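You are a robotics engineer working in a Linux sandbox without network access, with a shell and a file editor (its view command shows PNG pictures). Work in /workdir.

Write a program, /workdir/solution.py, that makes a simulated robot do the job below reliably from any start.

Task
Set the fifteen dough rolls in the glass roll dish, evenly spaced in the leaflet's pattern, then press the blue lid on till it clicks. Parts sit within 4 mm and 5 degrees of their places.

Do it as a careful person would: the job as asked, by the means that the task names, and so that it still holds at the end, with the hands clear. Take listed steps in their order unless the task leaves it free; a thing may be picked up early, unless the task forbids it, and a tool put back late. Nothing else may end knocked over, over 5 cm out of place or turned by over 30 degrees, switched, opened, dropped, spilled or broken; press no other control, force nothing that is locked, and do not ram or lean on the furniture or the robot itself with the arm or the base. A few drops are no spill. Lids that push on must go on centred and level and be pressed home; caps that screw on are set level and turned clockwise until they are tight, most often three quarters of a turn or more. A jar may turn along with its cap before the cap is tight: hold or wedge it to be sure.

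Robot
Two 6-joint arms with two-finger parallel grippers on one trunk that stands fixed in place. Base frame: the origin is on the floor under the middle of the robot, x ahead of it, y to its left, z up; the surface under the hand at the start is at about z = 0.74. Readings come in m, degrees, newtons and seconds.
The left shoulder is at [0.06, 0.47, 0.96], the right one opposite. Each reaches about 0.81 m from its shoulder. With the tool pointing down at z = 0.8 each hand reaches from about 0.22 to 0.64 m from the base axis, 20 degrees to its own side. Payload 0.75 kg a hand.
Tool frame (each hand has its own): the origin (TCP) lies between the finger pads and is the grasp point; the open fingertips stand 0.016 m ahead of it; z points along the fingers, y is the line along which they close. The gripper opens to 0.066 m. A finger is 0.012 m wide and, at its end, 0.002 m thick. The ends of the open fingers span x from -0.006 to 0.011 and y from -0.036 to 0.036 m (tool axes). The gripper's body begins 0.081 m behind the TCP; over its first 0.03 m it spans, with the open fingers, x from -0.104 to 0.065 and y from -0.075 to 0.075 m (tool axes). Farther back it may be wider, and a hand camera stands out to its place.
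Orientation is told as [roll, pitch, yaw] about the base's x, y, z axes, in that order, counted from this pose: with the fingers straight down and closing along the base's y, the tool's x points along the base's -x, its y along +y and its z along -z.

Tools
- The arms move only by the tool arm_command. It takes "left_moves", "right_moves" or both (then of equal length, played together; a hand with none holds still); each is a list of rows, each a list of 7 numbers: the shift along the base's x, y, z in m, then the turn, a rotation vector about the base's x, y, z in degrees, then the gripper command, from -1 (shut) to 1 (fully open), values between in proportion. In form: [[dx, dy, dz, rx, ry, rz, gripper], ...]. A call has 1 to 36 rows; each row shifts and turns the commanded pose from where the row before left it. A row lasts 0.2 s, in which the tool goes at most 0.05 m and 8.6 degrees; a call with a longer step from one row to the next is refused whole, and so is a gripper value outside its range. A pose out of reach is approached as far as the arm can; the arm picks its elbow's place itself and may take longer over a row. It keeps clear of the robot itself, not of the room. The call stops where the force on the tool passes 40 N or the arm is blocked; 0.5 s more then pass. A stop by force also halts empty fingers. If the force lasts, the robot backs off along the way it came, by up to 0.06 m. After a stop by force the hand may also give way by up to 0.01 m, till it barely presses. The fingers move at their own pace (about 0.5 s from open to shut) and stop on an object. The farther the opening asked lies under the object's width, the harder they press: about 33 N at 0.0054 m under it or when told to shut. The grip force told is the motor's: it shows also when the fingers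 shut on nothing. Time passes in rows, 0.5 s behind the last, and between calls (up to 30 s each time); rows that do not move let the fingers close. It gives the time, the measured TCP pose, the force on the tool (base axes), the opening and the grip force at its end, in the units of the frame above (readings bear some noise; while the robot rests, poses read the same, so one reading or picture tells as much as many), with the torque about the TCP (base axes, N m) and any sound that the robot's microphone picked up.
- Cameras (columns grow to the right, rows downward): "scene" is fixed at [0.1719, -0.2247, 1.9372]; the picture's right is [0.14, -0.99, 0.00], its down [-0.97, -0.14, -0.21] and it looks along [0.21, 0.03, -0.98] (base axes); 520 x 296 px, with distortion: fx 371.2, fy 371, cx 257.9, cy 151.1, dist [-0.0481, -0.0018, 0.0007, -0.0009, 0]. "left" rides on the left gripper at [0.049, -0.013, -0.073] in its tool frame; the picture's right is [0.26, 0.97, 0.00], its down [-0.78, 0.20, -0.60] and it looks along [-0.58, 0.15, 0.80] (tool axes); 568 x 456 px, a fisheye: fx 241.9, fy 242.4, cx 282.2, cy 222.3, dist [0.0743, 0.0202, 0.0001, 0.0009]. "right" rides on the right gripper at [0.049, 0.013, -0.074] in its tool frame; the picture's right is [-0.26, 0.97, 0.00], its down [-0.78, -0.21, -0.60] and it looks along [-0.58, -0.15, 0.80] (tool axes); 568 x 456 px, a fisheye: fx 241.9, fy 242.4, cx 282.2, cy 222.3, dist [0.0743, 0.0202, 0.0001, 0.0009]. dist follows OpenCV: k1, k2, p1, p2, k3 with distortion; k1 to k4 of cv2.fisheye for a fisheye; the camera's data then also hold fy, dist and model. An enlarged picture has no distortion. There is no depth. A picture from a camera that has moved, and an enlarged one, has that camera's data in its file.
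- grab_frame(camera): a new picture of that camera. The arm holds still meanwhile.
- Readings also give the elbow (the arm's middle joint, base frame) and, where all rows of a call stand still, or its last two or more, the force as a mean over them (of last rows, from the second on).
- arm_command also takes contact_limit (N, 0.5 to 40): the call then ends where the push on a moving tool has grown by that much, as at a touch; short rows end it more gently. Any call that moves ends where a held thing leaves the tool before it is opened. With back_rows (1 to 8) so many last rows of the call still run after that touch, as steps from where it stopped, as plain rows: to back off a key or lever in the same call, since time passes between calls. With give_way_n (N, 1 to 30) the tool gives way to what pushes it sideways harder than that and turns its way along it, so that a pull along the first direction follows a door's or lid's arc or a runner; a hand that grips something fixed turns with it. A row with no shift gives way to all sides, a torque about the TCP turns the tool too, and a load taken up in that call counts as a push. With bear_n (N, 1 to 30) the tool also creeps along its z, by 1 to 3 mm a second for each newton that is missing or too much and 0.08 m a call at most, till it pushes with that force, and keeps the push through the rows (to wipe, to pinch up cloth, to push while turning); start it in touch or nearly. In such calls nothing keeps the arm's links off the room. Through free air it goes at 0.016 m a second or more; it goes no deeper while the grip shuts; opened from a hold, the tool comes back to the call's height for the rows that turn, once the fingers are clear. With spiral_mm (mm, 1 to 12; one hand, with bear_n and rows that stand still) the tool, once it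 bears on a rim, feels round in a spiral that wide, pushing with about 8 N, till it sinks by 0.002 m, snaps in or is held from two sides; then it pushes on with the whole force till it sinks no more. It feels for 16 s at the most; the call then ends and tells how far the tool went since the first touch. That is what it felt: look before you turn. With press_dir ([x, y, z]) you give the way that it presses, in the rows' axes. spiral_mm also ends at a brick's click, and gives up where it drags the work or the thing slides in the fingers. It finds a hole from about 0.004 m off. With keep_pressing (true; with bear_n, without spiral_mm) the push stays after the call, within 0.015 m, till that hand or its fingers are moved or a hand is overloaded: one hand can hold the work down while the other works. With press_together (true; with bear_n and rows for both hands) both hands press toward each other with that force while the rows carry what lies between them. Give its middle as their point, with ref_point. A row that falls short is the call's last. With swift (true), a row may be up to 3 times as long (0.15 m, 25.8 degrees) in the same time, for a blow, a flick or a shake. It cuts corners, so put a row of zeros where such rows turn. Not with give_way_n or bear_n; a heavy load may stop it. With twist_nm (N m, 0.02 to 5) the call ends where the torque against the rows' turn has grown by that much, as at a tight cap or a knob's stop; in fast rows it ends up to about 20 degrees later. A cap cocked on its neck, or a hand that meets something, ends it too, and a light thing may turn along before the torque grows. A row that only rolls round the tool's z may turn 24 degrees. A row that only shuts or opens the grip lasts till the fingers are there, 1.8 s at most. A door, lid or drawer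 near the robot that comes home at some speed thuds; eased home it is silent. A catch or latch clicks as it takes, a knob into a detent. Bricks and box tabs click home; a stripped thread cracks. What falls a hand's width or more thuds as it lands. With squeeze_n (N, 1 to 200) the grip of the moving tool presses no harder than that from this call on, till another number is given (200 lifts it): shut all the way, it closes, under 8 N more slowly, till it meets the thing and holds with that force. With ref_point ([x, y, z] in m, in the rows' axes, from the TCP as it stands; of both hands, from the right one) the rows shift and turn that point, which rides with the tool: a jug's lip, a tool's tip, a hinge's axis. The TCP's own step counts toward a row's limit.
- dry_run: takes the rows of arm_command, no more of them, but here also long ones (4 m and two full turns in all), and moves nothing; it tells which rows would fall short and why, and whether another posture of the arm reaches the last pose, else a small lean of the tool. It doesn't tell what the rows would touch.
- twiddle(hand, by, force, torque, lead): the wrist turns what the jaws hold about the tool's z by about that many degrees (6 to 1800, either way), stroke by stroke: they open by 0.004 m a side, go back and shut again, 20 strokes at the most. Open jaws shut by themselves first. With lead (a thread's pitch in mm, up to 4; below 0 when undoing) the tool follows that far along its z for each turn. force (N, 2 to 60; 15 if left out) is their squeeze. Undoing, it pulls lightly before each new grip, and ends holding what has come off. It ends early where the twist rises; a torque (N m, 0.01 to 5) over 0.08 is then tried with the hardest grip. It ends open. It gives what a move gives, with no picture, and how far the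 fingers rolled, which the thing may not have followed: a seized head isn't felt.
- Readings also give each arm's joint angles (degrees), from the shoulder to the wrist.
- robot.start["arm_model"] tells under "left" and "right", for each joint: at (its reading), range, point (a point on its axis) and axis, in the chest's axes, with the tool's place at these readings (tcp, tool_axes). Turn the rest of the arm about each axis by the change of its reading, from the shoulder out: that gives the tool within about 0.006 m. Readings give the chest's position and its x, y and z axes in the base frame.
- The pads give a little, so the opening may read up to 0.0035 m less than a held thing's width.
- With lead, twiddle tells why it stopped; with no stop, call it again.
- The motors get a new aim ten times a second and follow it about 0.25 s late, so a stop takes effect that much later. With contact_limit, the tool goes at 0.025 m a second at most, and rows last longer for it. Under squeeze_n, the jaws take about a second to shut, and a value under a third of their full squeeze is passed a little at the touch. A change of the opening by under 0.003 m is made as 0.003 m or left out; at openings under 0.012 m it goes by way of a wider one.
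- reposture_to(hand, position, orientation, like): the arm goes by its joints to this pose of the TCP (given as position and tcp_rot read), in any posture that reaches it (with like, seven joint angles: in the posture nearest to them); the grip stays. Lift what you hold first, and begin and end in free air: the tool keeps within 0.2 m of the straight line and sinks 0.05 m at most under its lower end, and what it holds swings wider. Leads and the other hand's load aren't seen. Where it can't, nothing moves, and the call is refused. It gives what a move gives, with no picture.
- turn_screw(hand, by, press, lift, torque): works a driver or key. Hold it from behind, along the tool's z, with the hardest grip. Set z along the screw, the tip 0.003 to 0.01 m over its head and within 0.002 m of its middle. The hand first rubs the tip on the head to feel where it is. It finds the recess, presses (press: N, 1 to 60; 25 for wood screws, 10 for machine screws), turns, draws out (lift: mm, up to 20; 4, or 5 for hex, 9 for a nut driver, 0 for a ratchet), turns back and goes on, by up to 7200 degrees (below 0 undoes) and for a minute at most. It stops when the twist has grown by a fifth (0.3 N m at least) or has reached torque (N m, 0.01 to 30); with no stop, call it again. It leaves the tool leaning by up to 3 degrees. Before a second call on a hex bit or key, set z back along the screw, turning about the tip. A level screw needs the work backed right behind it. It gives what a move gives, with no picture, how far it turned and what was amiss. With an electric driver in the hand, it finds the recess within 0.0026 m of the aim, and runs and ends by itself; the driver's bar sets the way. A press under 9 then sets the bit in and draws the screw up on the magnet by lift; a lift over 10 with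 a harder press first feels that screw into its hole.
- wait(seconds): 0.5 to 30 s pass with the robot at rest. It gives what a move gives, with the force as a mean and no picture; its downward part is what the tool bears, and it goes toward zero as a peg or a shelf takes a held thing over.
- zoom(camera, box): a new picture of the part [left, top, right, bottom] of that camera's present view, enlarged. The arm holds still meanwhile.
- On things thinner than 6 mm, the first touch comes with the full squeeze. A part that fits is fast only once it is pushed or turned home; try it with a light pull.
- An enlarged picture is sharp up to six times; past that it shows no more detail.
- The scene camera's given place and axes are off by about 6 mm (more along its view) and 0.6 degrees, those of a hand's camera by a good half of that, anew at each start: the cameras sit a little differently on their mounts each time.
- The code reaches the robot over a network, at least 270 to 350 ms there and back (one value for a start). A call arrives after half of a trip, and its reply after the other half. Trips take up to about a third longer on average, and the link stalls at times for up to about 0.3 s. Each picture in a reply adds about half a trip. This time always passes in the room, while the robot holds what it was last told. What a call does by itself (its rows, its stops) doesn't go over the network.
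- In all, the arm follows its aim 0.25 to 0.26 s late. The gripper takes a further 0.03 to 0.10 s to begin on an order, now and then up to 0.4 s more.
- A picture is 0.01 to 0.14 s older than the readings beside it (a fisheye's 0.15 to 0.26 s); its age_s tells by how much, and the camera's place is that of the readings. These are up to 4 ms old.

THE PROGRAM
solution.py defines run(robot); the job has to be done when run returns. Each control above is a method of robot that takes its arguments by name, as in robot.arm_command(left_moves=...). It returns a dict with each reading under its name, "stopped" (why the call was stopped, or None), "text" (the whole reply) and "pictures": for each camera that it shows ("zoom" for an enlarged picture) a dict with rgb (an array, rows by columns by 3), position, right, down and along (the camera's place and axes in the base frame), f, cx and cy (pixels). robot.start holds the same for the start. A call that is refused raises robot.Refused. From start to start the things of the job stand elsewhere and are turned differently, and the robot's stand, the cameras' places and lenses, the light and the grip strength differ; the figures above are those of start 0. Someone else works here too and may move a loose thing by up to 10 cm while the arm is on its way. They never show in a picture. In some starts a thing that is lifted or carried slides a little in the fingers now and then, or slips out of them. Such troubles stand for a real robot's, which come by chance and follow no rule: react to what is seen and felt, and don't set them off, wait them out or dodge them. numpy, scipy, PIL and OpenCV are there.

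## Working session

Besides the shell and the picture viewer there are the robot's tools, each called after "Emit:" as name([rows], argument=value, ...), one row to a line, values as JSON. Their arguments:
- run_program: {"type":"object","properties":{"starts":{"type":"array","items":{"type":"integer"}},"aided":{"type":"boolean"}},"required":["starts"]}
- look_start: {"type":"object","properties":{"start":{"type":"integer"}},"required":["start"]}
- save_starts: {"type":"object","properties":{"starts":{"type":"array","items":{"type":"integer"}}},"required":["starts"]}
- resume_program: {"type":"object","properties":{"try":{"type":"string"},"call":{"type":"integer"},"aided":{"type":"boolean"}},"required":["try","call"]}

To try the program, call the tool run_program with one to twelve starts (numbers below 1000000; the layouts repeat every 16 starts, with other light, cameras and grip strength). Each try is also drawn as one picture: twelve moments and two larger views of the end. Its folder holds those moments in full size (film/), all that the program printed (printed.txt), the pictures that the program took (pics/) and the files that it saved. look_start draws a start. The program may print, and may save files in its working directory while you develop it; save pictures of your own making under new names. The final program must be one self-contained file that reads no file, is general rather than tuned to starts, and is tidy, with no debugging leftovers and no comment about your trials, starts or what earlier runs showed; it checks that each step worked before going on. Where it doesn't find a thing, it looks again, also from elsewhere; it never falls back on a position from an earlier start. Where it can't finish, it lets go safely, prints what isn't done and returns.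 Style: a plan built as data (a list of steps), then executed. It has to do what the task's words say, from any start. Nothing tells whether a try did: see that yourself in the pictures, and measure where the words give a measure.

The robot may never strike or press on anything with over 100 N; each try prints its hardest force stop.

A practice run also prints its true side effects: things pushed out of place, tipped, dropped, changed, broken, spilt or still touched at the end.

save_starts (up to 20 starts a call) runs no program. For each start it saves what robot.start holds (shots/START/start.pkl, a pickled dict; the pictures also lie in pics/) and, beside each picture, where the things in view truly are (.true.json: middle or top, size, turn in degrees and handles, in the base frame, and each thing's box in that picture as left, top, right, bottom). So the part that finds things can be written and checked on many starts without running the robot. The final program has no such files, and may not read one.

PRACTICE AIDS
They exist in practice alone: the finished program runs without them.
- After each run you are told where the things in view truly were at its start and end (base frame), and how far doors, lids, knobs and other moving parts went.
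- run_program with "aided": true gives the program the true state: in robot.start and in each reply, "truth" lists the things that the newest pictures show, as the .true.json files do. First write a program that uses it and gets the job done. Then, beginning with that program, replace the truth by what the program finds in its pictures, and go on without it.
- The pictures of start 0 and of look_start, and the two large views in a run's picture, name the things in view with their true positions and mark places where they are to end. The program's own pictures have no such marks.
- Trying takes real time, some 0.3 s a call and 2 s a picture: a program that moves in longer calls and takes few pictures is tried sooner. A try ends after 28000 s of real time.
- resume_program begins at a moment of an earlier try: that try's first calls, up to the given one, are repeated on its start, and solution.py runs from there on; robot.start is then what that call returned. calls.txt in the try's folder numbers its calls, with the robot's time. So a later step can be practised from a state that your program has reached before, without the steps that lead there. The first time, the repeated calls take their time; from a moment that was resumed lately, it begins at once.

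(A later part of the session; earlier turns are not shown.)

```bash
cd /workdir && cat src/p2_view.py src/p3_find.py
```

```text
# ---------------------------------------------------------------- pictures

def finger_slices(width, margin=0.0):
    """Outlines across both fingers, from tip to root, in the tool frame: [finger, slice, point, xyz]."""
    back = np.r_[np.linspace(0.0, 0.066, 12), 0.08, 0.097][:, None]
    half = np.minimum(0.0065 + 0.33 * back, 0.029) + margin
    inner, outer = 0.07 * back - margin, np.minimum(0.0025 + 0.37 * back, 0.022) + margin
    across = np.tile(np.linspace(-1, 1, 5), 2)
    outside = np.repeat([False, True], 5)
    depth = FINGERTIP - back + margin * (back == 0) + 0 * across
    finger = np.stack([0.001 + half * across, width / 2 + np.where(outside, outer, inner), depth], -1)
    return np.array([finger, finger * [1, -1, 1]])


class View:
    """A picture from a hand's fisheye camera, with the camera's true place."""

    def __init__(self, picture, arm):
        self.rgb, self.arm, self.joints, self.width = picture["rgb"], arm, arm.joints, arm.width
        self.tone = cv2.GaussianBlur(np.log(self.rgb.astype(np.float32) + 20), (0, 0), 0.8)
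        self.focal = np.array([picture["f"], picture.get("fy", picture["f"])])
        self.middle = np.array([picture["cx"], picture["cy"]])
        self.bend = np.r_[picture["dist"][3::-1], 1.0]
        axes, point = arm.chain(arm.joints)[:2]
        told = Rotation.from_matrix(np.array([picture[name] for name in ("right", "down", "along")]).T)
        self.on_tool = axes.T @ told.as_matrix(), axes.T @ (picture["position"] - point)
        self.settle()

    def placed(self, offsets, mount):
        axes, point = self.arm.chain(self.joints + offsets, self.arm.stand)[:2]
        return axes @ turn(mount[:3]) @ self.on_tool[0], point + axes @ (self.on_tool[1] + mount[3:])

    def settle(self, margin=0.002):
        """Take over the arm's calibration, and mark the pixels that show neither gripper nor lens rim."""
        self.axes, self.position = self.placed(self.arm.offsets, self.arm.mount)
        self.tool_axes, self.tool_point = self.arm.chain(self.joints + self.arm.offsets, self.arm.stand)[:2]
        height, width = self.rgb.shape[:2]
        rays = self.rays(np.stack(np.meshgrid(np.arange(0, width, 4) + 1.5, np.arange(0, height, 4) + 1.5), -1))
        clear = (rays @ self.axes[:, 2] > 0.47) & (rays @ self.tool_axes[:, 2] > 0.2)
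        self.clear = cv2.resize(clear.astype(np.uint8), (width, height), interpolation=cv2.INTER_NEAREST)
        self.clear[[0, 1, -2, -1]] = self.clear[:, [0, 1, -2, -1]] = 0
        for finger in self.project(finger_slices(self.width, margin) @ self.tool_axes.T + self.tool_point):
            for pair in zip(finger, finger[1:]):
                cv2.fillConvexPoly(self.clear, cv2.convexHull(np.vstack(pair).round().astype(np.int32)), 0)

    def project(self, points):
        local = (points - self.position) @ self.axes
        off_axis = np.hypot(local[..., 0], local[..., 1]) + 1e-12
        angle = np.arctan2(off_axis, local[..., 2])
        scale = angle * np.polyval(self.bend, angle ** 2) / off_axis
        return local[..., :2] * scale[..., None] * self.focal + self.middle

    def rays(self, pixels):
        flat = (pixels - self.middle) / self.focal
        angles = np.linspace(0.0, 1.6, 400)
        angle = np.interp(np.linalg.norm(flat, axis=-1), angles * np.polyval(self.bend, angles ** 2), angles)
        return np.concatenate([unit(flat) * np.sin(angle)[..., None], np.cos(angle)[..., None]], -1) @ self.axes.T

    def sample(self, image, points):
        """The image's values where the points show, and whether they do show."""
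        pixels = self.project(points).astype(np.float32).reshape(-1, points.shape[-2], 2)
        values = cv2.remap(image, pixels, None, cv2.INTER_LINEAR)
        seen = cv2.remap(self.clear, pixels, None, cv2.INTER_NEAREST) > 0
        return values.reshape(points.shape[:-1] + image.shape[2:]), seen.reshape(points.shape[:-1])

    def slopes(self, image, points, normals, steps):
        """How the image changes per pixel along each normal, and where that can be seen."""
        values, seen = self.sample(image, points[:, None] + normals[:, None] * steps[:, None])
        pixels_per_step = (steps[1] - steps[0]) * self.focal[0] / distance(points, self.position)
        slopes = np.gradient(values, axis=1).T / pixels_per_step
        return (slopes * seen.T).T, seen


# ------------------------------------------------------------- calibration

def match_features(views):
    """Features that two views share: the views' numbers, and the rays in each camera's own axes."""
    sift, features, matches = cv2.SIFT_create(nfeatures=800, contrastThreshold=0.012), {}, []
    for number, view in enumerate(views):
        view.settle(margin=0.006)
        spots, looks = sift.detectAndCompute(cv2.cvtColor(view.rgb, cv2.COLOR_RGB2GRAY), view.clear)
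        if len(spots) >= 10:
            pixels = np.array([spot.pt for spot in spots]) - 0.25
            features[number] = view.rays(pixels) @ view.axes, unit(np.sqrt(looks)).astype(np.float32)
    for (first, one), (second, other) in itertools.combinations(features.items(), 2):
        gaps = 1 - one[1] @ other[1].T
        best, (nearest, runner_up) = gaps.argmin(1), np.partition(gaps, 1, axis=1)[:, :2].T
        good = (nearest < 0.55 * runner_up) & (gaps.argmin(0)[best] == np.arange(len(best)))
        matches.append(np.c_[np.tile([first, second], (good.sum(), 1)), one[0][good], other[0][best[good]]])
    matches = np.vstack(matches)
    return matches[:, :2].astype(int), matches[:, 2:].reshape(-1, 2, 3)


def levelling(points):
    """The turn and shift that lay the plane of most points, the floury board's top, level at its height."""
    points = points[np.abs(points[:, 2] - BOARD_TOP) < 0.02]
    if len(points) < 100:
        raise Trouble("too little of the board was seen to level the arms on it")
    middle = np.median(points, axis=0)
    terms, heights = np.c_[points[:, :2] - middle[:2], np.ones(len(points))], points[:, 2] - middle[2]
    plane = np.zeros(3)
    for scale in np.geomspace(0.005, 0.0015, 15):
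        weights = np.exp(-((heights - terms @ plane) / scale) ** 2 / 2)
        plane = np.linalg.solve(terms.T * weights @ terms, terms.T @ (weights * heights))
    rotation = turn([-plane[1], plane[0], 0.0])
    return rotation, np.r_[middle[:2], BOARD_TOP] - rotation @ (middle + UP * plane[2])


def calibrate(arms, views):
    """Find the joints' zero errors and the cameras' mounts that make matched rays meet.

    Returns the points in which the rays meet.
    """
    for arm in arms:
        arm.stand = np.eye(3), np.zeros(3)
    pairs, rays = match_features(views)
    spread = np.tile(np.r_[np.radians([2, 1, 1, 4, 3, 0.7]), [0.008] * 3, [0.004] * 3], len(arms))

    def lines(values):
        errors = dict(zip(arms, (values * spread).reshape(-1, 2, 6)))
        axes, places = map(np.array, zip(*(view.placed(*errors[view.arm]) for view in views)))
        return np.einsum("mkij,mkj->mki", axes[pairs], rays), places[pairs]

    def misses(values):
        ways, places = lines(values)
        normals = np.cross(ways, unit(places[:, 1] - places[:, 0])[:, None])
        miss = (normals[:, 0] * ways[:, 1]).sum(1) / np.sqrt((normals ** 2).sum((1, 2)) + 1e-4)
        return miss * views[0].focal[0]

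    values, prior = np.zeros(len(spread)), np.eye(len(spread))
    for scale in (12, 8, 5, 3, 2, 1.2, 0.8, 0.5, 0.4, 0.4, 0.4, 0.4):
        miss = misses(values)
        slopes = np.array([misses(values + 1e-3 * step) - miss for step in prior]).T / 1e-3
        weights = 1 / (1 + (miss / (2 * scale)) ** 2) ** 2 / scale ** 2 / 20
        values -= np.linalg.solve(slopes.T * weights @ slopes + prior, slopes.T @ (weights * miss) + values)
    good = np.abs(misses(values)) < 0.6
    if good.mean() < 0.4:
        raise Trouble("the hands' pictures do not agree with each other")
    ways, places = lines(values)
    normal = np.cross(ways[:, 0], ways[:, 1])
    size = np.linalg.norm(normal, axis=1) + 1e-9
    reach = (np.cross(places[:, 1] - places[:, 0], ways[:, 1]) * normal).sum(1) / size ** 2
    points = (places[:, 0] + ways[:, 0] * reach[:, None])[good & (reach > 0.1) & (size > 0.15)]
    stand = levelling(points)
    for arm, (offsets, mount) in zip(arms, (values * spread).reshape(-1, 2, 6)):
        arm.offsets, arm.mount, arm.stand = offsets, mount, stand
    for view in views:
        view.settle()
    return points @ stand[0].T + stand[1]


# ---------------------------------------------------------- outline fitting

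class Edges:
    """Edge strengths at even steps across an outline, one row for each of its points."""

    def __init__(self, strengths, steps):
        self.strengths, self.steps = strengths, steps

    def under(self, offsets):
        """The strength at each point when the points lie at these offsets."""
        where = np.clip((offsets - self.steps[0]) / (self.steps[1] - self.steps[0]), 0, len(self.steps) - 1.001)
        rows, index = np.arange(len(self.strengths)), where.astype(int)
        low, high = self.strengths[rows, index], self.strengths[rows, index + 1]
        return low + (high - low) * (where - index)

    def settle(self, slopes, spread, change, base=0.0, pull_from=0.002):
        """The change near `change` that draws the outline onto its edges; `spread` bounds it softly."""
        for scale in pull_from * np.array([1.0, 0.75, 0.5, 0.5, 0.35, 0.35, 0.35]):
            gaps = (self.steps - (base + slopes @ change)[:, None]) / scale
            pull = np.maximum(self.strengths, 0) ** 3 * np.exp(-gaps ** 2 / 2)
            targets = pull @ self.steps / (pull.sum(1) + 1e-9) - base
            weights = pull.max(1) / 0.002 ** 2
            scaled = slopes * spread
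            change = spread * np.linalg.solve(scaled.T * weights @ scaled + np.eye(len(spread)),
                                              scaled.T @ (weights * targets))
        return change


# ------------------------------------------------------------------- rolls

def roll_outline(normals, sights, axes, level=-FOOT):
    """How far from the centre, along each normal, lies the silhouette of a roll's part above this level."""
    upward, tipped = axes @ normals.T, np.abs(axes @ sights.T)
    cut = np.arctan2(tipped, upward) - np.arccos(level / np.maximum(RADIUS * np.hypot(upward, tipped), abs(level)))
    return RADIUS * np.cos(np.where(upward < level / RADIUS, cut, 0.0))


def facing(view, centre, count):
    """Directions all round the line of sight to a point, and that line's own direction."""
    sight = unit(centre - view.position)
    side = unit(np.cross(sight, view.axes[:, 1]))
    angles = np.linspace(0, 2 * np.pi, count, endpoint=False)[:, None]
    return np.cos(angles) * side + np.sin(angles) * np.cross(sight, side), sight


def roll_edges(views, centre, span=0.012):
    """The edges round a roll's silhouettes, with the outward normal and the line of sight of each."""
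    steps = RADIUS + np.arange(-span, span + 1e-6, 0.0005)
    strengths, normals, sights = [np.zeros((0, len(steps)))], [np.zeros((0, 3))], [np.zeros((0, 3))]
    for view in views:
        tip = RADIUS / distance(centre, view.position)
        if not 0.04 < tip < 0.5:
            continue
        round_it, sight = facing(view, centre, 36)
        outward = round_it * np.sqrt(1 - tip ** 2) - tip * sight
        slopes, seen = view.slopes(view.tone, np.tile(centre, (36, 1)), outward, steps)
        shown = seen[:, np.abs(steps - RADIUS) < 0.003].all(1)
        if shown.sum() >= 10:
            size = np.linalg.norm(2.5 * slopes - 1.5 * slopes.mean(-1, keepdims=True), axis=-1)
            size = ndimage.gaussian_filter1d(size[shown], 1.0, axis=1)
            strengths.append(size / (size.max(1, keepdims=True) + 0.03))
            normals.append(outward[shown])
            sights.append(unit(centre + RADIUS * outward[shown] - view.position))
    return Edges(np.vstack(strengths), steps), np.vstack(normals), np.vstack(sights)


def fit_roll(views, centre, search=0.006, rise=0.006, axis=UP, kind=None):
    """Lay a roll on its silhouettes: its centre, how well they match, and how many full rings were seen."""
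    spread, seeded = np.array([search, search, rise]), kind == "poppy"
    grid = lattice(*(np.linspace(-size, size, 9) if size > 0.0015 else [0.0] for size in spread)).reshape(-1, 3)
    for span, changes in ((0.007 + 1.5 * search, grid), (0.008, np.zeros((1, 3)))):
        edges, normals, sights = roll_edges(views, centre, span + 0.004 * seeded)
        if not len(normals):
            return centre, 0.0, 0.0
        base, crown = roll_outline(normals, sights, axis), seeded & (sights @ axis < -0.3)
        base = np.r_[base, roll_outline(normals[crown], sights[crown], axis, SEEDS)]
        edges.strengths, normals = (np.r_[rows, rows[crown]] for rows in (edges.strengths, normals))
        change = changes[edges.under(base + changes @ normals.T).mean(1).argmax()]
        change = edges.settle(normals, spread, change, base)
        centre = centre + change
    offsets = base + normals @ change
    contrast = edges.under(offsets) - (edges.under(offsets - 0.004) + edges.under(offsets + 0.004)) / 2
    return centre, contrast.mean(), len(sights) / 36


def fit_axis(views, centre, least_tilt):
    """The direction from a roll's flat foot to its crown, by where the silhouettes fall short of a ball's."""
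    axes = unit(lattice(*[np.linspace(-1, 1, 7) + 0.01] * 3).reshape(-1, 3))
    axes = axes[axes[:, 2] < np.cos(least_tilt)]
    changes = lattice(*[np.linspace(-0.004, 0.004, 5)] * 2, [-0.002, 0.0, 0.002]).reshape(-1, 3)
    edges, normals, sights = roll_edges(views, centre, 0.014)
    outlines = roll_outline(normals, sights, axes)
    scores = np.max([edges.under(outlines + normals @ change).mean(1) for change in changes], axis=0)
    return unit(np.exp((scores - scores.max()) / 0.004) * (axes @ axes[scores.argmax()] > 0.7) @ axes)


def roll_candidates(views, count=70):
    """Places where many edges of the pictures could belong to one roll's silhouette, likeliest first."""
    corner, cell, shape = np.array([0.16, -0.9]), 0.003, (190, 490)
    levels = TABLE + FOOT + np.array([0.0, 0.006, 0.012, 0.019, 0.026])
    votes = np.zeros((len(levels),) + shape)
    for view in views:
        tone = 2.5 * view.tone - 1.5 * view.tone.mean(-1, keepdims=True)
        slopes = [cv2.Sobel(tone, cv2.CV_32F, *way, scale=1 / 8) for way in ((1, 0), (0, 1))]
        strongest = np.hypot(*slopes).argmax(-1)[..., None]
        slopes = [np.take_along_axis(slope, strongest, -1)[..., 0] for slope in slopes]
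        edges = cv2.Canny(*((1000 * slope).astype(np.int16) for slope in slopes), 15, 30, L2gradient=True)
        rows, columns = np.nonzero(edges * view.clear)
        pixels, along = np.c_[columns, rows], np.c_[-slopes[1][rows, columns], slopes[0][rows, columns]]
        rays = view.rays(pixels)
        normals = unit(np.cross(rays, view.rays(pixels + unit(along))))
        for (number, level), sign in itertools.product(enumerate(levels), (1, -1)):
            starts = view.position + sign * RADIUS * normals
            reach = (level - starts[:, 2]) / np.minimum(rays[:, 2], -1e-3)
            cells = np.round((starts[:, :2] + reach[:, None] * rays[:, :2] - corner) / cell).astype(int)
            good = (reach < 0.45) & (cells >= 0).all(1) & (cells < shape).all(1)
            np.add.at(votes[number], tuple(cells[good].T), reach[good])
    votes = ndimage.gaussian_filter(votes, (0, 1, 1)) - ndimage.gaussian_filter(votes, (0, 4, 4))
    peaks = np.argwhere(votes == ndimage.maximum_filter(votes, (7, 9, 9)))
    peaks = peaks[np.argsort(-votes[tuple(peaks.T)])[:count]]
    return np.c_[corner + cell * peaks[:, 1:], levels[peaks[:, 0]]]
```

```bash
cd /workdir && cat src/p4_rims.py src/p5_scene.py
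```

```text
# ----------------------------------------------------- board, dish and lid

CELL = 0.003


@dataclass
class Placement:
    """Where a flat thing is: its axes, with x along its length, and its middle."""

    axes: np.ndarray
    middle: np.ndarray

    @property
    def yaw(self):
        return np.arctan2(self.axes[1, 0], self.axes[0, 0])

    def changed(self, change):
        return Placement(turn(change[3:]) @ self.axes, self.middle + change[:3])

    def local(self, points):
        return (points - self.middle) @ self.axes

    def world(self, points):
        return points @ self.axes.T + self.middle


def from_above(views, height, measure):
    """Points all over the table at this height, and the mean there of what `measure` makes of the pictures."""
    ground = lattice(np.arange(0.05, 0.85, CELL), np.arange(-1.1, 0.6, CELL), [height])[:, :, 0]
    total, count = 0.0, 0.0
    for view in views:
        values, seen = view.sample(np.float32(measure(view.tone)), ground)
        seen &= distance(ground, view.position) < 0.45
        total, count = total + values * seen, count + seen
    return ground, np.float32(total / (count + 1))


class Rim:
    """The outer edge of the board, the dish or the lid, which is brighter inside than outside in `shade`.

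    A camera outside of it sees the edge's underside at `low`; any other sees its top at `high`,
    or higher by `arch` at the two ends.
    """

    def __init__(self, quarter, wider, low, high, shade, faint, arch=0.0):
        half = np.r_[quarter, quarter[::-1] * [-1, 1]]
        corners = np.r_[half, half[-2::-1] * [1, -1]]
        lengths = np.r_[0, np.cumsum(distance(corners[1:], corners[:-1]))]
        spots = np.linspace(0, lengths[-1], 160, endpoint=False)
        points = np.c_[np.interp(spots, lengths, corners[:, 0]), np.interp(spots, lengths, corners[:, 1]), 0 * spots]
        self.tangents = unit(np.roll(points, -1, 0) - np.roll(points, 1, 0))
        self.normals = np.cross(self.tangents, UP)
        self.points = points + wider * self.normals
        self.half = self.points.max(0)[:2]
        self.low, self.high = low, high + arch * np.abs(self.normals[:, 0])
        self.shade, self.faint = np.float32(shade), faint

    def edges(self, views, placement, span):
        """The edges across the outline, and how each point moves across it as the thing shifts and turns."""
        steps = np.arange(-span, span + 1e-6, 0.0005)
        strengths, slopes = [np.zeros((0, len(steps)))], [np.zeros((0, 6))]
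        for view in views:
            outside = ((placement.local(view.position) - self.points) * self.normals).sum(1) > 0
            points = placement.world(self.points + np.where(outside, self.low, self.high)[:, None] * UP)
            sight = points - view.position
            outward = unit(np.cross(sight, self.tangents @ placement.axes.T))
            rise, seen = view.slopes(view.tone @ self.shade, points, outward, steps)
            shown = seen[:, np.abs(steps) < 0.003].all(1) & (distance(sight, 0) < 0.45) & (unit(sight)[:, 2] < -0.3)
            drop = -ndimage.gaussian_filter1d(rise, 1.0, axis=1)
            strengths.append((drop / (np.abs(drop).max(1, keepdims=True) + self.faint))[shown])
            slopes.append(np.c_[outward, np.cross(points - placement.middle, outward)][shown])
        return Edges(np.vstack(strengths), steps), np.vstack(slopes)

    def fit(self, views, placement, search=0.006, rise=0.0005, tilt=0.0005):
        """Lay the outline on its edges: the placement, how well they match, and how many full outlines were seen."""
        spread = np.array([search, search, rise, tilt, tilt, search / 0.2])
        for span, grid in ((0.006 + 2 * search, np.linspace(-1, 1, 9)), (0.006, [0.0])):
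            edges, slopes = self.edges(views, placement, span)
            if not len(slopes):
                return placement, 0.0, 0.0
            changes = lattice(grid, grid, [0], [0], [0], grid).reshape(-1, 6) * spread
            change = changes[edges.under(changes @ slopes.T).mean(1).argmax()]
            change = edges.settle(slopes, spread, change, pull_from=max(span / 9, 0.002))
            placement = placement.changed(change)
        return placement, edges.under(slopes @ change).mean(), len(slopes) / len(self.points)

    def find(self, views, height):
        """Search the whole table for the thing standing level at this height."""
        def sharpened(tone):
            shade = tone @ self.shade
            return np.tanh((shade - cv2.GaussianBlur(shade, (0, 0), 4)) / self.faint / 3)

        (ground, detail), finds = from_above(views, height, sharpened), []
        for yaw in np.radians(np.arange(0, 180, 2)):
            axes, stencil = turn(UP * yaw), np.zeros((151, 151), np.float32)
            for sign in (1, -1):
                cells = np.round((self.points - sign * CELL * self.normals) @ axes.T / CELL).astype(int) + 75
                np.add.at(stencil, (cells[:, 0], cells[:, 1]), sign)
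            match = cv2.filter2D(detail, -1, stencil, borderType=cv2.BORDER_CONSTANT)
            finds.append((match.max(), Placement(axes, ground.reshape(-1, 3)[match.argmax()])))
        return self.fit(views, max(finds, key=lambda find: find[0])[1], rise=0.002, tilt=0.003)


BOARD_QUARTER = np.array([(180.5, 0), (180.5, 112.5)]) / 1000
DISH_QUARTER = np.array([(196.7, 0), (196.2, 15), (195.2, 30), (193, 46), (189.5, 62), (185.4, 76), (179.2, 88.5),
                         (173, 96.2), (160.3, 107.2), (154.3, 112), (145.8, 116.3), (135, 118.7), (120, 119)]) / 1000
BOARD = Rim(BOARD_QUARTER, wider=0.0, low=-0.012, high=0.0, shade=[1.0, 0.0, -1.0], faint=0.03)
DISH = Rim(DISH_QUARTER, wider=0.0, low=-0.0015, high=0.0, shade=[0.3, 0.4, 0.3], faint=0.012)
LID = Rim(DISH_QUARTER, wider=0.006, low=0.002, high=0.010, shade=[-1.0, 0.0, 1.0], faint=0.03, arch=0.0037)


def fit_lid(views, lid, search):
    """Lay the lid's outline on its edges, from a guess that may be off by `search` and tilted to match."""
    while search > 0.006:
        lid = LID.fit(views, lid, search, rise=search / 2, tilt=4 * search)[0]
        search /= 1.5
    return LID.fit(views, lid, rise=0.003, tilt=0.02)


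def find_lid(views):
    """Search for the lid, wherever it lies or leans, starting from the largest blue patch."""
    ground, blue = from_above(views, TABLE + 0.03, lambda tone: tone @ LID.shade > 0.35)
    patches, count = ndimage.label(blue > 0.4)
    if not count:
        return None, 0.0, 0.0
    patch = ground[patches == np.bincount(patches.flat)[1:].argmax() + 1]
    middle, _, angle = box = cv2.minAreaRect(np.float32(patch[:, :2]))
    yaw = np.radians(angle + 90 * (box[1][1] > box[1][0]))
    return fit_lid(views, Placement(turn(UP * yaw), np.r_[middle, TABLE + 0.02]), 0.04)


def located(name, fit, least_match=0.4):
    placement, match, outlines = fit
    if match < least_match or outlines < 0.15:
        raise Trouble(f"the {name} was not found")
    return placement


# ----------------------------------------------------------------- leaflet

GRID = lattice(np.arange(-2, 3), np.arange(-1, 2), [0]).reshape(-1, 3)
PITCH_ON_LEAFLET = np.array([0.0531, 0.0589, 0.0])
PITCH_IN_DISH = np.array([0.058, 0.064, 0.0])


def beside_box(points, half, corner=0.0):
    """How far points lie outside of a rectangle with round corners, seen from above."""
    beyond = np.abs(points[..., :2]) - half + corner
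    return distance(np.maximum(beyond, 0), 0) + np.minimum(beyond.max(-1), 0) - corner


def leaflet_plane(points):
    """The plane in which most of the points above the back of the table lie."""
    points = points[np.all((points > [0.5, -0.8, 0.8]) & (points < [1.0, 0.5, 1.05]), axis=1)]
    if len(points) < 20:
        raise Trouble("the leaflet was not seen")
    triples = points[np.random.default_rng(0).integers(len(points), size=(400, 3))]
    normals = unit(np.cross(triples[:, 1] - triples[:, 0], triples[:, 2] - triples[:, 0]))
    near = np.abs(np.einsum("kij,kj->ki", points - triples[:, :1], normals)) < 0.003
    points = points[near[np.argmax(near.sum(1) * (np.abs(normals[:, 0]) > 0.5))]]
    normal = np.linalg.svd(points - points.mean(0), full_matrices=False)[2][2]
    normal *= -np.sign(normal[0])
    right = unit(np.cross(UP, normal))
    return Placement(np.c_[right, np.cross(normal, right), normal], points.mean(0))


def read_leaflet(views, points):
    """The leaflet's placement, at the middle of its drawing, and the kind that it shows at each GRID place."""
    plane, cell = leaflet_plane(points), 0.0015
    sheet = plane.world(lattice(np.arange(-250, 251) * cell, np.arange(-200, 201) * cell, [0])[:, :, 0])
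    total, weight = 0.0, 1e-6
    for view in views:
        tone, seen = view.sample(view.tone, sheet)
        sight = view.position - sheet
        worth = (seen * np.maximum(unit(sight) @ plane.axes[:, 2], 0) / distance(sight, 0))[..., None] ** 4
        total, weight = total + tone * worth, weight + worth
    picture = np.float32(total / weight)

    def from_discs(spots):
        return distance(spots[..., None, :], GRID * PITCH_ON_LEAFLET)

    spots = lattice(np.arange(-105, 106) * cell, np.arange(-75, 76) * cell, [0])[:, :, 0]
    lines = np.minimum(np.abs(beside_box(spots, [0.145, 0.099], 0.03)), np.abs(from_discs(spots).min(-1) - 0.02))
    ink = np.tanh((cv2.GaussianBlur(picture[..., 2], (0, 0), 3) - picture[..., 2]) / 0.05)
    match = cv2.matchTemplate(ink, np.float32(np.exp(-(lines / 0.002) ** 2)), cv2.TM_CCOEFF_NORMED)
    if match.max() < 0.3:
        raise Trouble("the leaflet's drawing was not made out")
    row, column = np.unravel_index(match.argmax(), match.shape)
    drawing, kinds = picture[row:row + spots.shape[0], column:column + spots.shape[1]], []
    for gaps in np.moveaxis(from_discs(spots), -1, 0):
        red, green, _ = np.median(drawing[gaps < 0.012], 0) - np.median(drawing[np.abs(gaps - 0.028) < 0.003], 0)
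        kinds.append("white" if green > -0.3 else "rye" if red - green > 0.2 else "poppy")
    return Placement(plane.axes, sheet[row + 105, column + 75]), kinds


# ------------------------------------------------------------------- scene

# Brightness, red over green, green over blue (all against the grey table) and speckle.
LOOKS = {"white": [(0.69, 0.05, 0.19, 0.02)], "rye": [(0.06, 0.26, 0.26, 0.02)], "poppy": [(0.10, 0.06, 0.09, 0.10)]}
LOOKS_SPREAD = np.array([0.15, 0.05, 0.05, 0.025])


def appearance(views, centre):
    """How a roll at this centre looks, in the terms of LOOKS, in the views that show it best."""
    table = lattice(np.arange(0.22, 0.66, 0.01), np.arange(-0.7, 0.4, 0.01), [TABLE])[:, :, 0]
    looks = []
    for view in sorted(views, key=lambda view: distance(centre, view.position) - unit(view.position - centre)[2]):
        disc = centre + facing(view, centre, 24)[0] * np.linspace(0.004, 0.018, 6)[:, None, None]
        tone, seen = view.sample(view.tone, disc)
        if seen.mean() > 0.6 and len(looks) < 3:
            ground, shown = view.sample(view.tone, table)
            ground = ground[shown & (distance(table, view.position) < 0.5)]
            greyest = np.argsort(np.ptp(ground, axis=1))[:len(ground) // 2 + 1]
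            red, green, blue = tone[seen].mean(0) - np.median(ground[greyest], axis=0)
            grain = 0.003 * view.focal[0] / distance(centre, view.position)
            speckle = np.abs(view.tone[..., 1] - cv2.GaussianBlur(view.tone[..., 1], (0, 0), grain))
            looks.append([green, red - green, green - blue, view.sample(speckle, disc)[0][seen].mean()])
    return np.median(looks, axis=0) if looks else np.full(4, 9.0)


def unlikeness(look, kind):
    return distance((look - np.array(LOOKS[kind])) / LOOKS_SPREAD, 0).min()


@dataclass(eq=False)
class Roll:
    kind: str
    centre: np.ndarray
    axis: np.ndarray


class Scene:
    """All that lies on the table, as found in a set of views."""

    DISH_OPENING = [0.159, 0.1075]
    STAND_FRONT, STAND_TOP = 0.184, 0.837
    LID_SEAT = -0.011  # the height of the closed lid's skirt over the dish's rim
    TOLERANCE = 0.0024

    def __init__(self, views, points):
        self.leaflet, self.pattern = read_leaflet(views, points)
        self.board = located("board", BOARD.find(views, BOARD_TOP))
        self.dish = located("dish", DISH.find(views, DISH_RIM))
        self.lid = located("lid", find_lid(views))
        self.rolls = []

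    def find_rolls(self, views):
        """Take the best round things for the rolls, with as many of each kind as the pattern has."""
        self.rolls, found, costs = [], [], []
        fits = [fit_roll(views, fit_roll(views, centre)[0]) for centre in roll_candidates(views, 45)]
        for centre, match, rings in sorted(fits, key=lambda fit: -fit[1] * min(fit[2], 3)):
            if match > 0.14 and rings > 1 and centre[2] > self.ground(centre) + FOOT - 0.0035 and all(
                    distance(centre, other) > 0.035 for other in found):
                look = appearance(views, centre)
                unlike = np.array([unlikeness(look, kind) for kind in self.pattern])
                if not self.upright(centre):  # the underside of a roll does not tell its kind
                    unlike = unlike.min() + 0.05 * unlike
                found.append(centre)
                costs.append(np.minimum(unlike - 10 * match, 4))
        for row, column in zip(*linear_sum_assignment(np.reshape(costs, (-1, len(self.pattern))))):
            if costs[row][column] < 4:
                self.rolls.append(Roll(self.pattern[column], found[row], UP))
        for roll in self.rolls:
            if not self.upright(roll.centre):
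                roll.axis = fit_axis(views, roll.centre, np.radians(55 if self.lies_free(roll) else 10))
            roll.centre = fit_roll(views, roll.centre, axis=roll.axis, kind=roll.kind)[0]

    def place(self, number):
        """Where the centre of the roll with this number in the pattern belongs; the leaflet's right is -y."""
        way = -np.sign(self.dish.axes[1, 0])
        return self.dish.world(way * GRID[number] * PITCH_IN_DISH + UP * (FOOT - DISH_DEPTH))

    def seat(self):
        """The placement of the lid when it is closed."""
        return Placement(self.dish.axes, self.dish.world(UP * self.LID_SEAT))

    def off_place(self, roll, number):
        return distance(roll.centre[:2], self.place(number)[:2])

    def settled(self):
        """The rolls that sit as they should, by their numbers in the pattern."""
        return {number: roll for number, kind in enumerate(self.pattern) for roll in self.rolls
                if roll.kind == kind and self.upright(roll.centre) and self.off_place(roll, number) < self.TOLERANCE}

    def vacant(self, roll):
        """The numbers of the places for this roll's kind at which no other roll is in the way."""
        return [number for number, kind in enumerate(self.pattern) if kind == roll.kind
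                and all(self.off_place(other, number) > 0.048 for other in self.rolls if other is not roll)]

    def in_dish(self, points):
        return beside_box(self.dish.local(points), self.DISH_OPENING) < 0

    def ground(self, points):
        """The height of what a roll would stand on: the table, the board or the dish's floor."""
        sag = np.interp(points[..., 1], [self.dish.middle[1], self.board.middle[1]], [self.dish.middle[2] - DISH_RIM, 0])
        floor = points[..., 2] - self.dish.local(points)[..., 2] - DISH_DEPTH
        on_board = beside_box(self.board.local(points), BOARD.half) < 0
        return np.select([self.in_dish(points), on_board], [floor, BOARD_TOP], TABLE + sag)

    def upright(self, centre):
        """Only on its flat foot does a roll have its centre so low."""
        return centre[2] < self.ground(centre) + FOOT + 0.004

    def lies_free(self, roll):
        """Whether a roll has nothing to lean on; such a roll is either upright or tipped over far."""
        by_the_board = -0.012 < beside_box(self.board.local(roll.centre), BOARD.half) < 0.026
        return not by_the_board and self.clearance(roll.centre + UP * 0.006, but=roll) > 0.027

    def clearance(self, points, but=None, under_flange=False):
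        """How far points are from everything but one roll or the lid; the ground counts as 6 mm lower than it is.

        The room under the dish's flange counts as taken, unless it is asked for.
        """
        def block(beside, above):
            return np.where((beside > 0) & (above > 0), np.hypot(beside, above), np.maximum(beside, above))

        board, dish, lid, card = (thing.local(points) for thing in (self.board, self.dish, self.lid, self.leaflet))
        hollow = 0.31 * np.minimum(dish[..., 2], 0) - beside_box(dish, self.DISH_OPENING, 0.032)
        outside = beside_box(dish, DISH.half, 0.06)
        if under_flange:
            outside = np.minimum(-hollow - 0.006, block(outside, -dish[..., 2] - 0.005))
        gaps = [points[..., 2] - self.ground(points) + 0.006,
                block(beside_box(board, BOARD.half), board[..., 2] + 0.006),
                block(np.maximum(outside, hollow), dish[..., 2]),
                block(beside_box(card - [0.055, -0.16, 0], [0.215, 0.305]), card[..., 2] - 0.002),
                block(points[..., 0] - self.STAND_FRONT, points[..., 2] - self.STAND_TOP)]
        if but is not self.lid:
            gaps += [block(beside_box(lid, LID.half, 0.06), lid[..., 2] - 0.027),
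                     block(beside_box(lid, [0.048, 0.007]), lid[..., 2] - 0.052)]
        return np.min(gaps + [distance(points, roll.centre) - RADIUS for roll in self.rolls if roll is not but], axis=0)
```

```bash
cd /workdir && cat dev/build.sh dev/wrap.py dev/drop.py dev/pn.py dev/score.py dev/po.py dev/t23.py; ls runs
```

```text
#!/bin/bash
cd /workdir; cat src/p*.py "$@" dev/wrap.py > solution.py; python3 -m py_compile solution.py && python3 -m pyflakes solution.py 2>/dev/null | head

import pickle, time as _time, traceback
class _Log:
    def __init__(s, robot):
        s._r=robot; s.start=robot.start; s.Refused=robot.Refused; s.log=[('start',{},s._strip(robot.start))]; s.truth=robot.start.get('truth'); s.notes=[]
    def _strip(s,o):
        o=dict(o); o['pictures']={c:{k:v for k,v in p.items() if k!='rgb'} for c,p in o.get('pictures',{}).items()}; return o
    def __getattr__(s,name):
        def call(**k):
            o=getattr(s._r,name)(**k); s.log.append((name,k,s._strip(o))); s.truth=o.get('truth',s.truth)
            if o.get('stopped'): _say(f'   [call {len(s.log)-1} {name} stopped: {o["stopped"]}]')
            extra=[l for l in o['text'].split('\n') if not l.startswith(('left_','right_','chest','time_s','left joints','right joints','taken'))]
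            if name=='arm_command' and extra: _say(f'   [call {len(s.log)-1}]',extra)
            return o
        return call
_R=[None]; _T=open('trace.txt','w')
def _say(*a): print(*a,file=_T,flush=True)
_print=print
def print(*a,**k):
    if 'file' not in k: _print(f'[{len(_R[0].log)-1}]',*a,file=_T,flush=True); _print(f'[{len(_R[0].log)-1}]',*a)
    else: _print(*a,**k)
def _plain(x):
    if isinstance(x,Arm): return x.hand
    if isinstance(x,View): return 'view'
    if isinstance(x,(Roll,Placement,Scene)): return {k:_plain(v) for k,v in x.__dict__.items()}
    if isinstance(x,np.ndarray): return x.copy()
    if isinstance(x,(list,tuple)): return [_plain(v) for v in x]
    return x
def _spy(cls,name):
    f=getattr(cls,name,None)
    if f is None: return
    def g(self,*a,**k):
        r=_R[0]; note=dict(name=name,n0=len(r.log)-1,args=_plain(a),kw=_plain(list(k.items()))); r.notes.append(note)
        try: out=f(self,*a,**k); note['out']=_plain(out); return out
        except Trouble as t: note['trouble']=str(t); raise
        finally:
            note.update(n1=len(r.log)-1,after=_plain(a))
            if cls is Job and self.scene is not None:
                note['dish']=_plain(self.scene.dish)
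                if name in('survey','check_pattern'): note['scene']=_plain(self.scene); note['cal']={x.hand:(x.offsets,x.mount,x.stand) for x in self.arms}
            if cls is Arm: note['tool']=self.tool(); note['hand']=self.hand
    setattr(cls,name,g)
for _n in ('survey','see_dish','see_roll','see_held','take','leave','set_aside','carry_to_place','put_down','put_on_board','pass_on','check_pattern','take_lid','set_lid','press_lid','see_held_lid','check_seat','uncover_dish','put_lid_back','check_lid','close_in'): _spy(Job,_n)
_spy(Arm,'trim')
_run=run
def run(robot):
    np.set_printoptions(precision=4,suppress=True,linewidth=200)
    r=_R[0]=_Log(robot); t=_time.process_time()
    try: _run(r)
    except Exception: print(traceback.format_exc())
    finally: pickle.dump(r.log,open('log.pkl','wb')); pickle.dump(r.notes,open('notes.pkl','wb')); _print(f'calls {len(r.log)} cpu {_time.process_time()-t:.0f}s')

# ---- development only: open the fingers in mid-carry to exercise the recovery
_send=Arm.send; _D={}
def _dropping(self,orders,way=0.0,**options):
    if not _D:
        rng=np.random.default_rng(int(abs(self.robot.start['left_position'][0]*1e4+self.robot.start['right_position'][1]*1e7)))
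        _D.update(rng=rng,rolls=sorted(rng.integers(3,45,ROLL_DROPS).tolist()),n=0,lid=LID_DROPS)
    rng=_D['rng']; k=None
    if self.load is not None and self.opening==0 and len(orders)>=7 and not options:
        high=[i for i,o in enumerate(orders[:36]) if self.chain(o+self.offsets,self.stand)[1][2]>0.825]
        if isinstance(self.load,Roll) and high:
            _D['n']+=1
            if _D['rolls'] and _D['n']>=_D['rolls'][0]: _D['rolls'].pop(0); k=high[rng.integers(len(high))]
        elif _D['lid'] and len(orders)>14 and high: _D['lid']-=1; k=int(rng.integers(2,len(orders)-3))
    if k is None: return _send(self,orders,way,**options)
    _send(self,orders[:k+1],way); self.opening=self.width+0.018; _send(self,[self.order]*2); self.opening=0.0; _send(self,[self.order]*2)
    raise Trouble(f'INJECTED drop of {type(self.load).__name__} at {self.tool()[1].round(3)} row {k}/{len(orders)}')
Arm.send=_dropping
ROLL_DROPS,LID_DROPS=2,1
import sys,time; sys.path.insert(0,'dev')
from sv import *
for run,where in ('runs/013_start82',[.434,-.488]),('runs/013_start95',[.378,-.017]),('runs/013_start86',[.261,-.428]),('runs/013_start86',[.316,.025]):
    L,N,arms,V=views(run); n=[n for n in N if n['name']=='survey' and 'trouble' not in n][-1]; sc=scene_of(n['scene']); r=min(sc.rolls,key=lambda r:S.distance(r.centre[:2],where))
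    print(run,r.kind,r.centre,r.axis,'local',mm(sc.dish.local(r.centre)))
    for h in 'left','right':
        a=V.arm(h,n['n1']); g0=S.righting_grip(sc,a,r,np.eye(3)); t=time.time(); g=S.pinch(sc,a,r); print('  ',h,'full',round(g0.cost,1),'pinch',round(g.cost,1),None if g.pose is None else np.degrees(g.pose[3:]).round(),g.held,'%.1fs'%(time.time()-t))
        if g.pose is not None:
            a.joints=a.joints_at(g.pose); a.width=0.038; t=time.time(); w=S.way_out(sc,a,r); c0=r.centre; r.centre=c0+w; print('      way',mm(w),'then full',[round(S.righting_grip(sc,V.arm(k,n['n1']),r,np.eye(3)).cost,1) for k in('left','right')]); r.centre=c0
# aided runs: true errors of the rolls at the last pattern check, and a digest of the moves
import sys; sys.path.insert(0,'dev')
from sv import *
PAT=['RWPWR','WPRPW','RWPWR']
def errors(L,N):
    n=[x for x in N if x['name']=='check_pattern'][-1]; last=[k for k in range(n['n0'],n['n1']+1) if L[k][0]=='grab_frame'][-4:]
    T=[t for t in truth_between(L,last[0],last[-1])]; D=[t for k in last for t in L[k][2]['truth'] if 'glass' in t['name']][-1]
    yaw=np.radians(D.get('turn',D.get('yaw'))); R=S.turn(S.UP*yaw); out=[]
    for t in T:
        l=(t['c']-np.array(D['centre']))@R; g=np.round(l[:2]/[.058,.064]).astype(int); ok=abs(g[0])<3 and abs(g[1])<2 and PAT[g[1]+1][g[0]+2]==t['kind'][0].upper() and t['tilt']<5
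        out.append((*(l[:2]-g*[.058,.064])*1000,ok))
    return np.array(out)
for run in sys.argv[1:]:
    if run=='-v': continue
    L=pickle.load(open(run+'/log.pkl','rb')); N=notes(run); s=''
    try: E=errors(L,N); d=np.hypot(E[:,0],E[:,1]); s=f"n {len(E)} ok {int(E[:,2].sum())} err max {d.max():.1f} rms {np.sqrt((d**2).mean()):.1f} mean {E[:,:2].mean(0).round(1)}"
    except Exception as e: s=repr(e)
    cnt=lambda k:sum(x['name']==k for x in N)
    redo=sum(x['name']=='take' and S.beside_box(S.Placement(**x['dish']).local(x['args'][1]['centre']),[.159,.1075])<0 for x in N)
    dish=sum(x['name']=='see_dish' and x['n1']>x['n0'] for x in N)
    seats=[mm(S.Placement(**x['dish']).local(x['args'][0]['middle'])+[0,0,.011])+' t%.1f'%np.degrees(np.arccos(x['args'][0]['axes'][:,2]@x['dish']['axes'][:,2])) for x in N if x['name']=='check_seat']
    print(run[5:],s,f"| calls {len(L)} surveys {cnt('survey')} takes {cnt('take')} redo {redo} dishlooks {dish} pass {cnt('pass_on')} | seat",seats)
import sys; sys.path.insert(0,'dev')
from sv import *
for run in sys.argv[1:]:
    N=notes(run)
    if not any(n['name']=='pass_on' for n in N): continue
    L,N,arms,V=views(run)
    for n in N:
        if n['name']!='pass_on': continue
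        g=n['args'][0]; r='left' if g=='right' else 'right'; a,b=n['n0'],n['n1']
        sq=[k for k in range(a,b+1) if 'squeeze_n' in L[k][1]]
        if not sq: print(run,n.get('trouble')); continue
        k=sq[0]; W=[L[j][2][r+'_width'] for j in range(k,min(k+5,len(L))) if L[j][0]=='arm_command']
        A,G=V.arm(r,k),V.arm(g,k); ax,p=A.tool(); gx,gp=G.tool()
        held=[m['out'] for m in N if m['name']=='see_held' and m['n0']>b and 'out' in m][:1]
        sr=[m for m in N if m['name']=='see_roll' and a<m['n0']<b]
        est=sr[-1]['after'][1]['centre']
        print(run[5:],k,g,'giver w',L[k-1][2][g+'_width'],'recv',W,'| est in recv',mm((est-p)@ax),'in giver',mm((est-gp)@gx),'| later held',[mm(h) for h in held],'axis in recv',(sr[-1]['after'][1]['axis']@ax).round(2),'dt',round(L[k+2][2]['time_s']-L[k+1][2]['time_s'],1),n.get('trouble','')[:20])
# map of spots where a lone roll can be gripped
import sys; sys.path.insert(0,'dev')
from t14 import *
SC=scenes(); runs=sorted(glob.glob('runs/007_*'))
for tag in sys.argv[1:]:
    k=[i for i,r in enumerate(runs) if r.endswith(tag)][0]; sc=SC[k]; L,arms,V=settled(runs[k]); true=[r.centre for r in sc.rolls]
    print(tag,'rolls beside dish',np.sort([S.beside_box(sc.dish.local(c),S.DISH.half,0.06) for c in true])[:4].round(3))
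    for x in np.arange(0.66,0.47,-0.015):
        row=''
        for y in np.arange(0.15,-0.25,-0.025):
            c=np.array([x,y,0.76]); c[2]=sc.ground(c)+S.FOOT; r=S.Roll('x',c,S.UP); sc.rolls=[r]
            if sc.in_dish(c) or sc.clearance(c+S.UP*0.006,but=r)<0.02: row+='  . '; continue
            a=arms['left'] if y>0.06 else arms['right']; g=S.righting_grip(sc,a,r,np.eye(3))
            if g.cost>12: g=min(g,S.righting_grip(sc,arms['right' if a.hand=='left' else 'left'],r,np.eye(3)),key=lambda g:g.cost)
            row+=' XX ' if g.pose is None else ' %2.0f '%g.cost
        print('%.3f'%x,row,flush=True)
002_start1
003_start0
004_start0
004_start14
005_start3
005_start4
006_start3
007_start32
007_start33
007_start34
007_start37
007_start38
007_start39
007_start40
007_start41
007_start42
007_start43
007_start44
007_start45
008_start2
008_start8
009_start14
010_start14
010_start2
010_start5
010_start8
011_start53
011_start57
011_start62
012_start48
012_start49
012_start51
012_start55
012_start58
012_start59
012_start60
012_start61
012_start63
012_start66
012_start68
012_start70
013_start80
013_start82
013_start83
013_start84
013_start86
013_start87
013_start89
013_start90
013_start92
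013_start93
013_start94
013_start95
```

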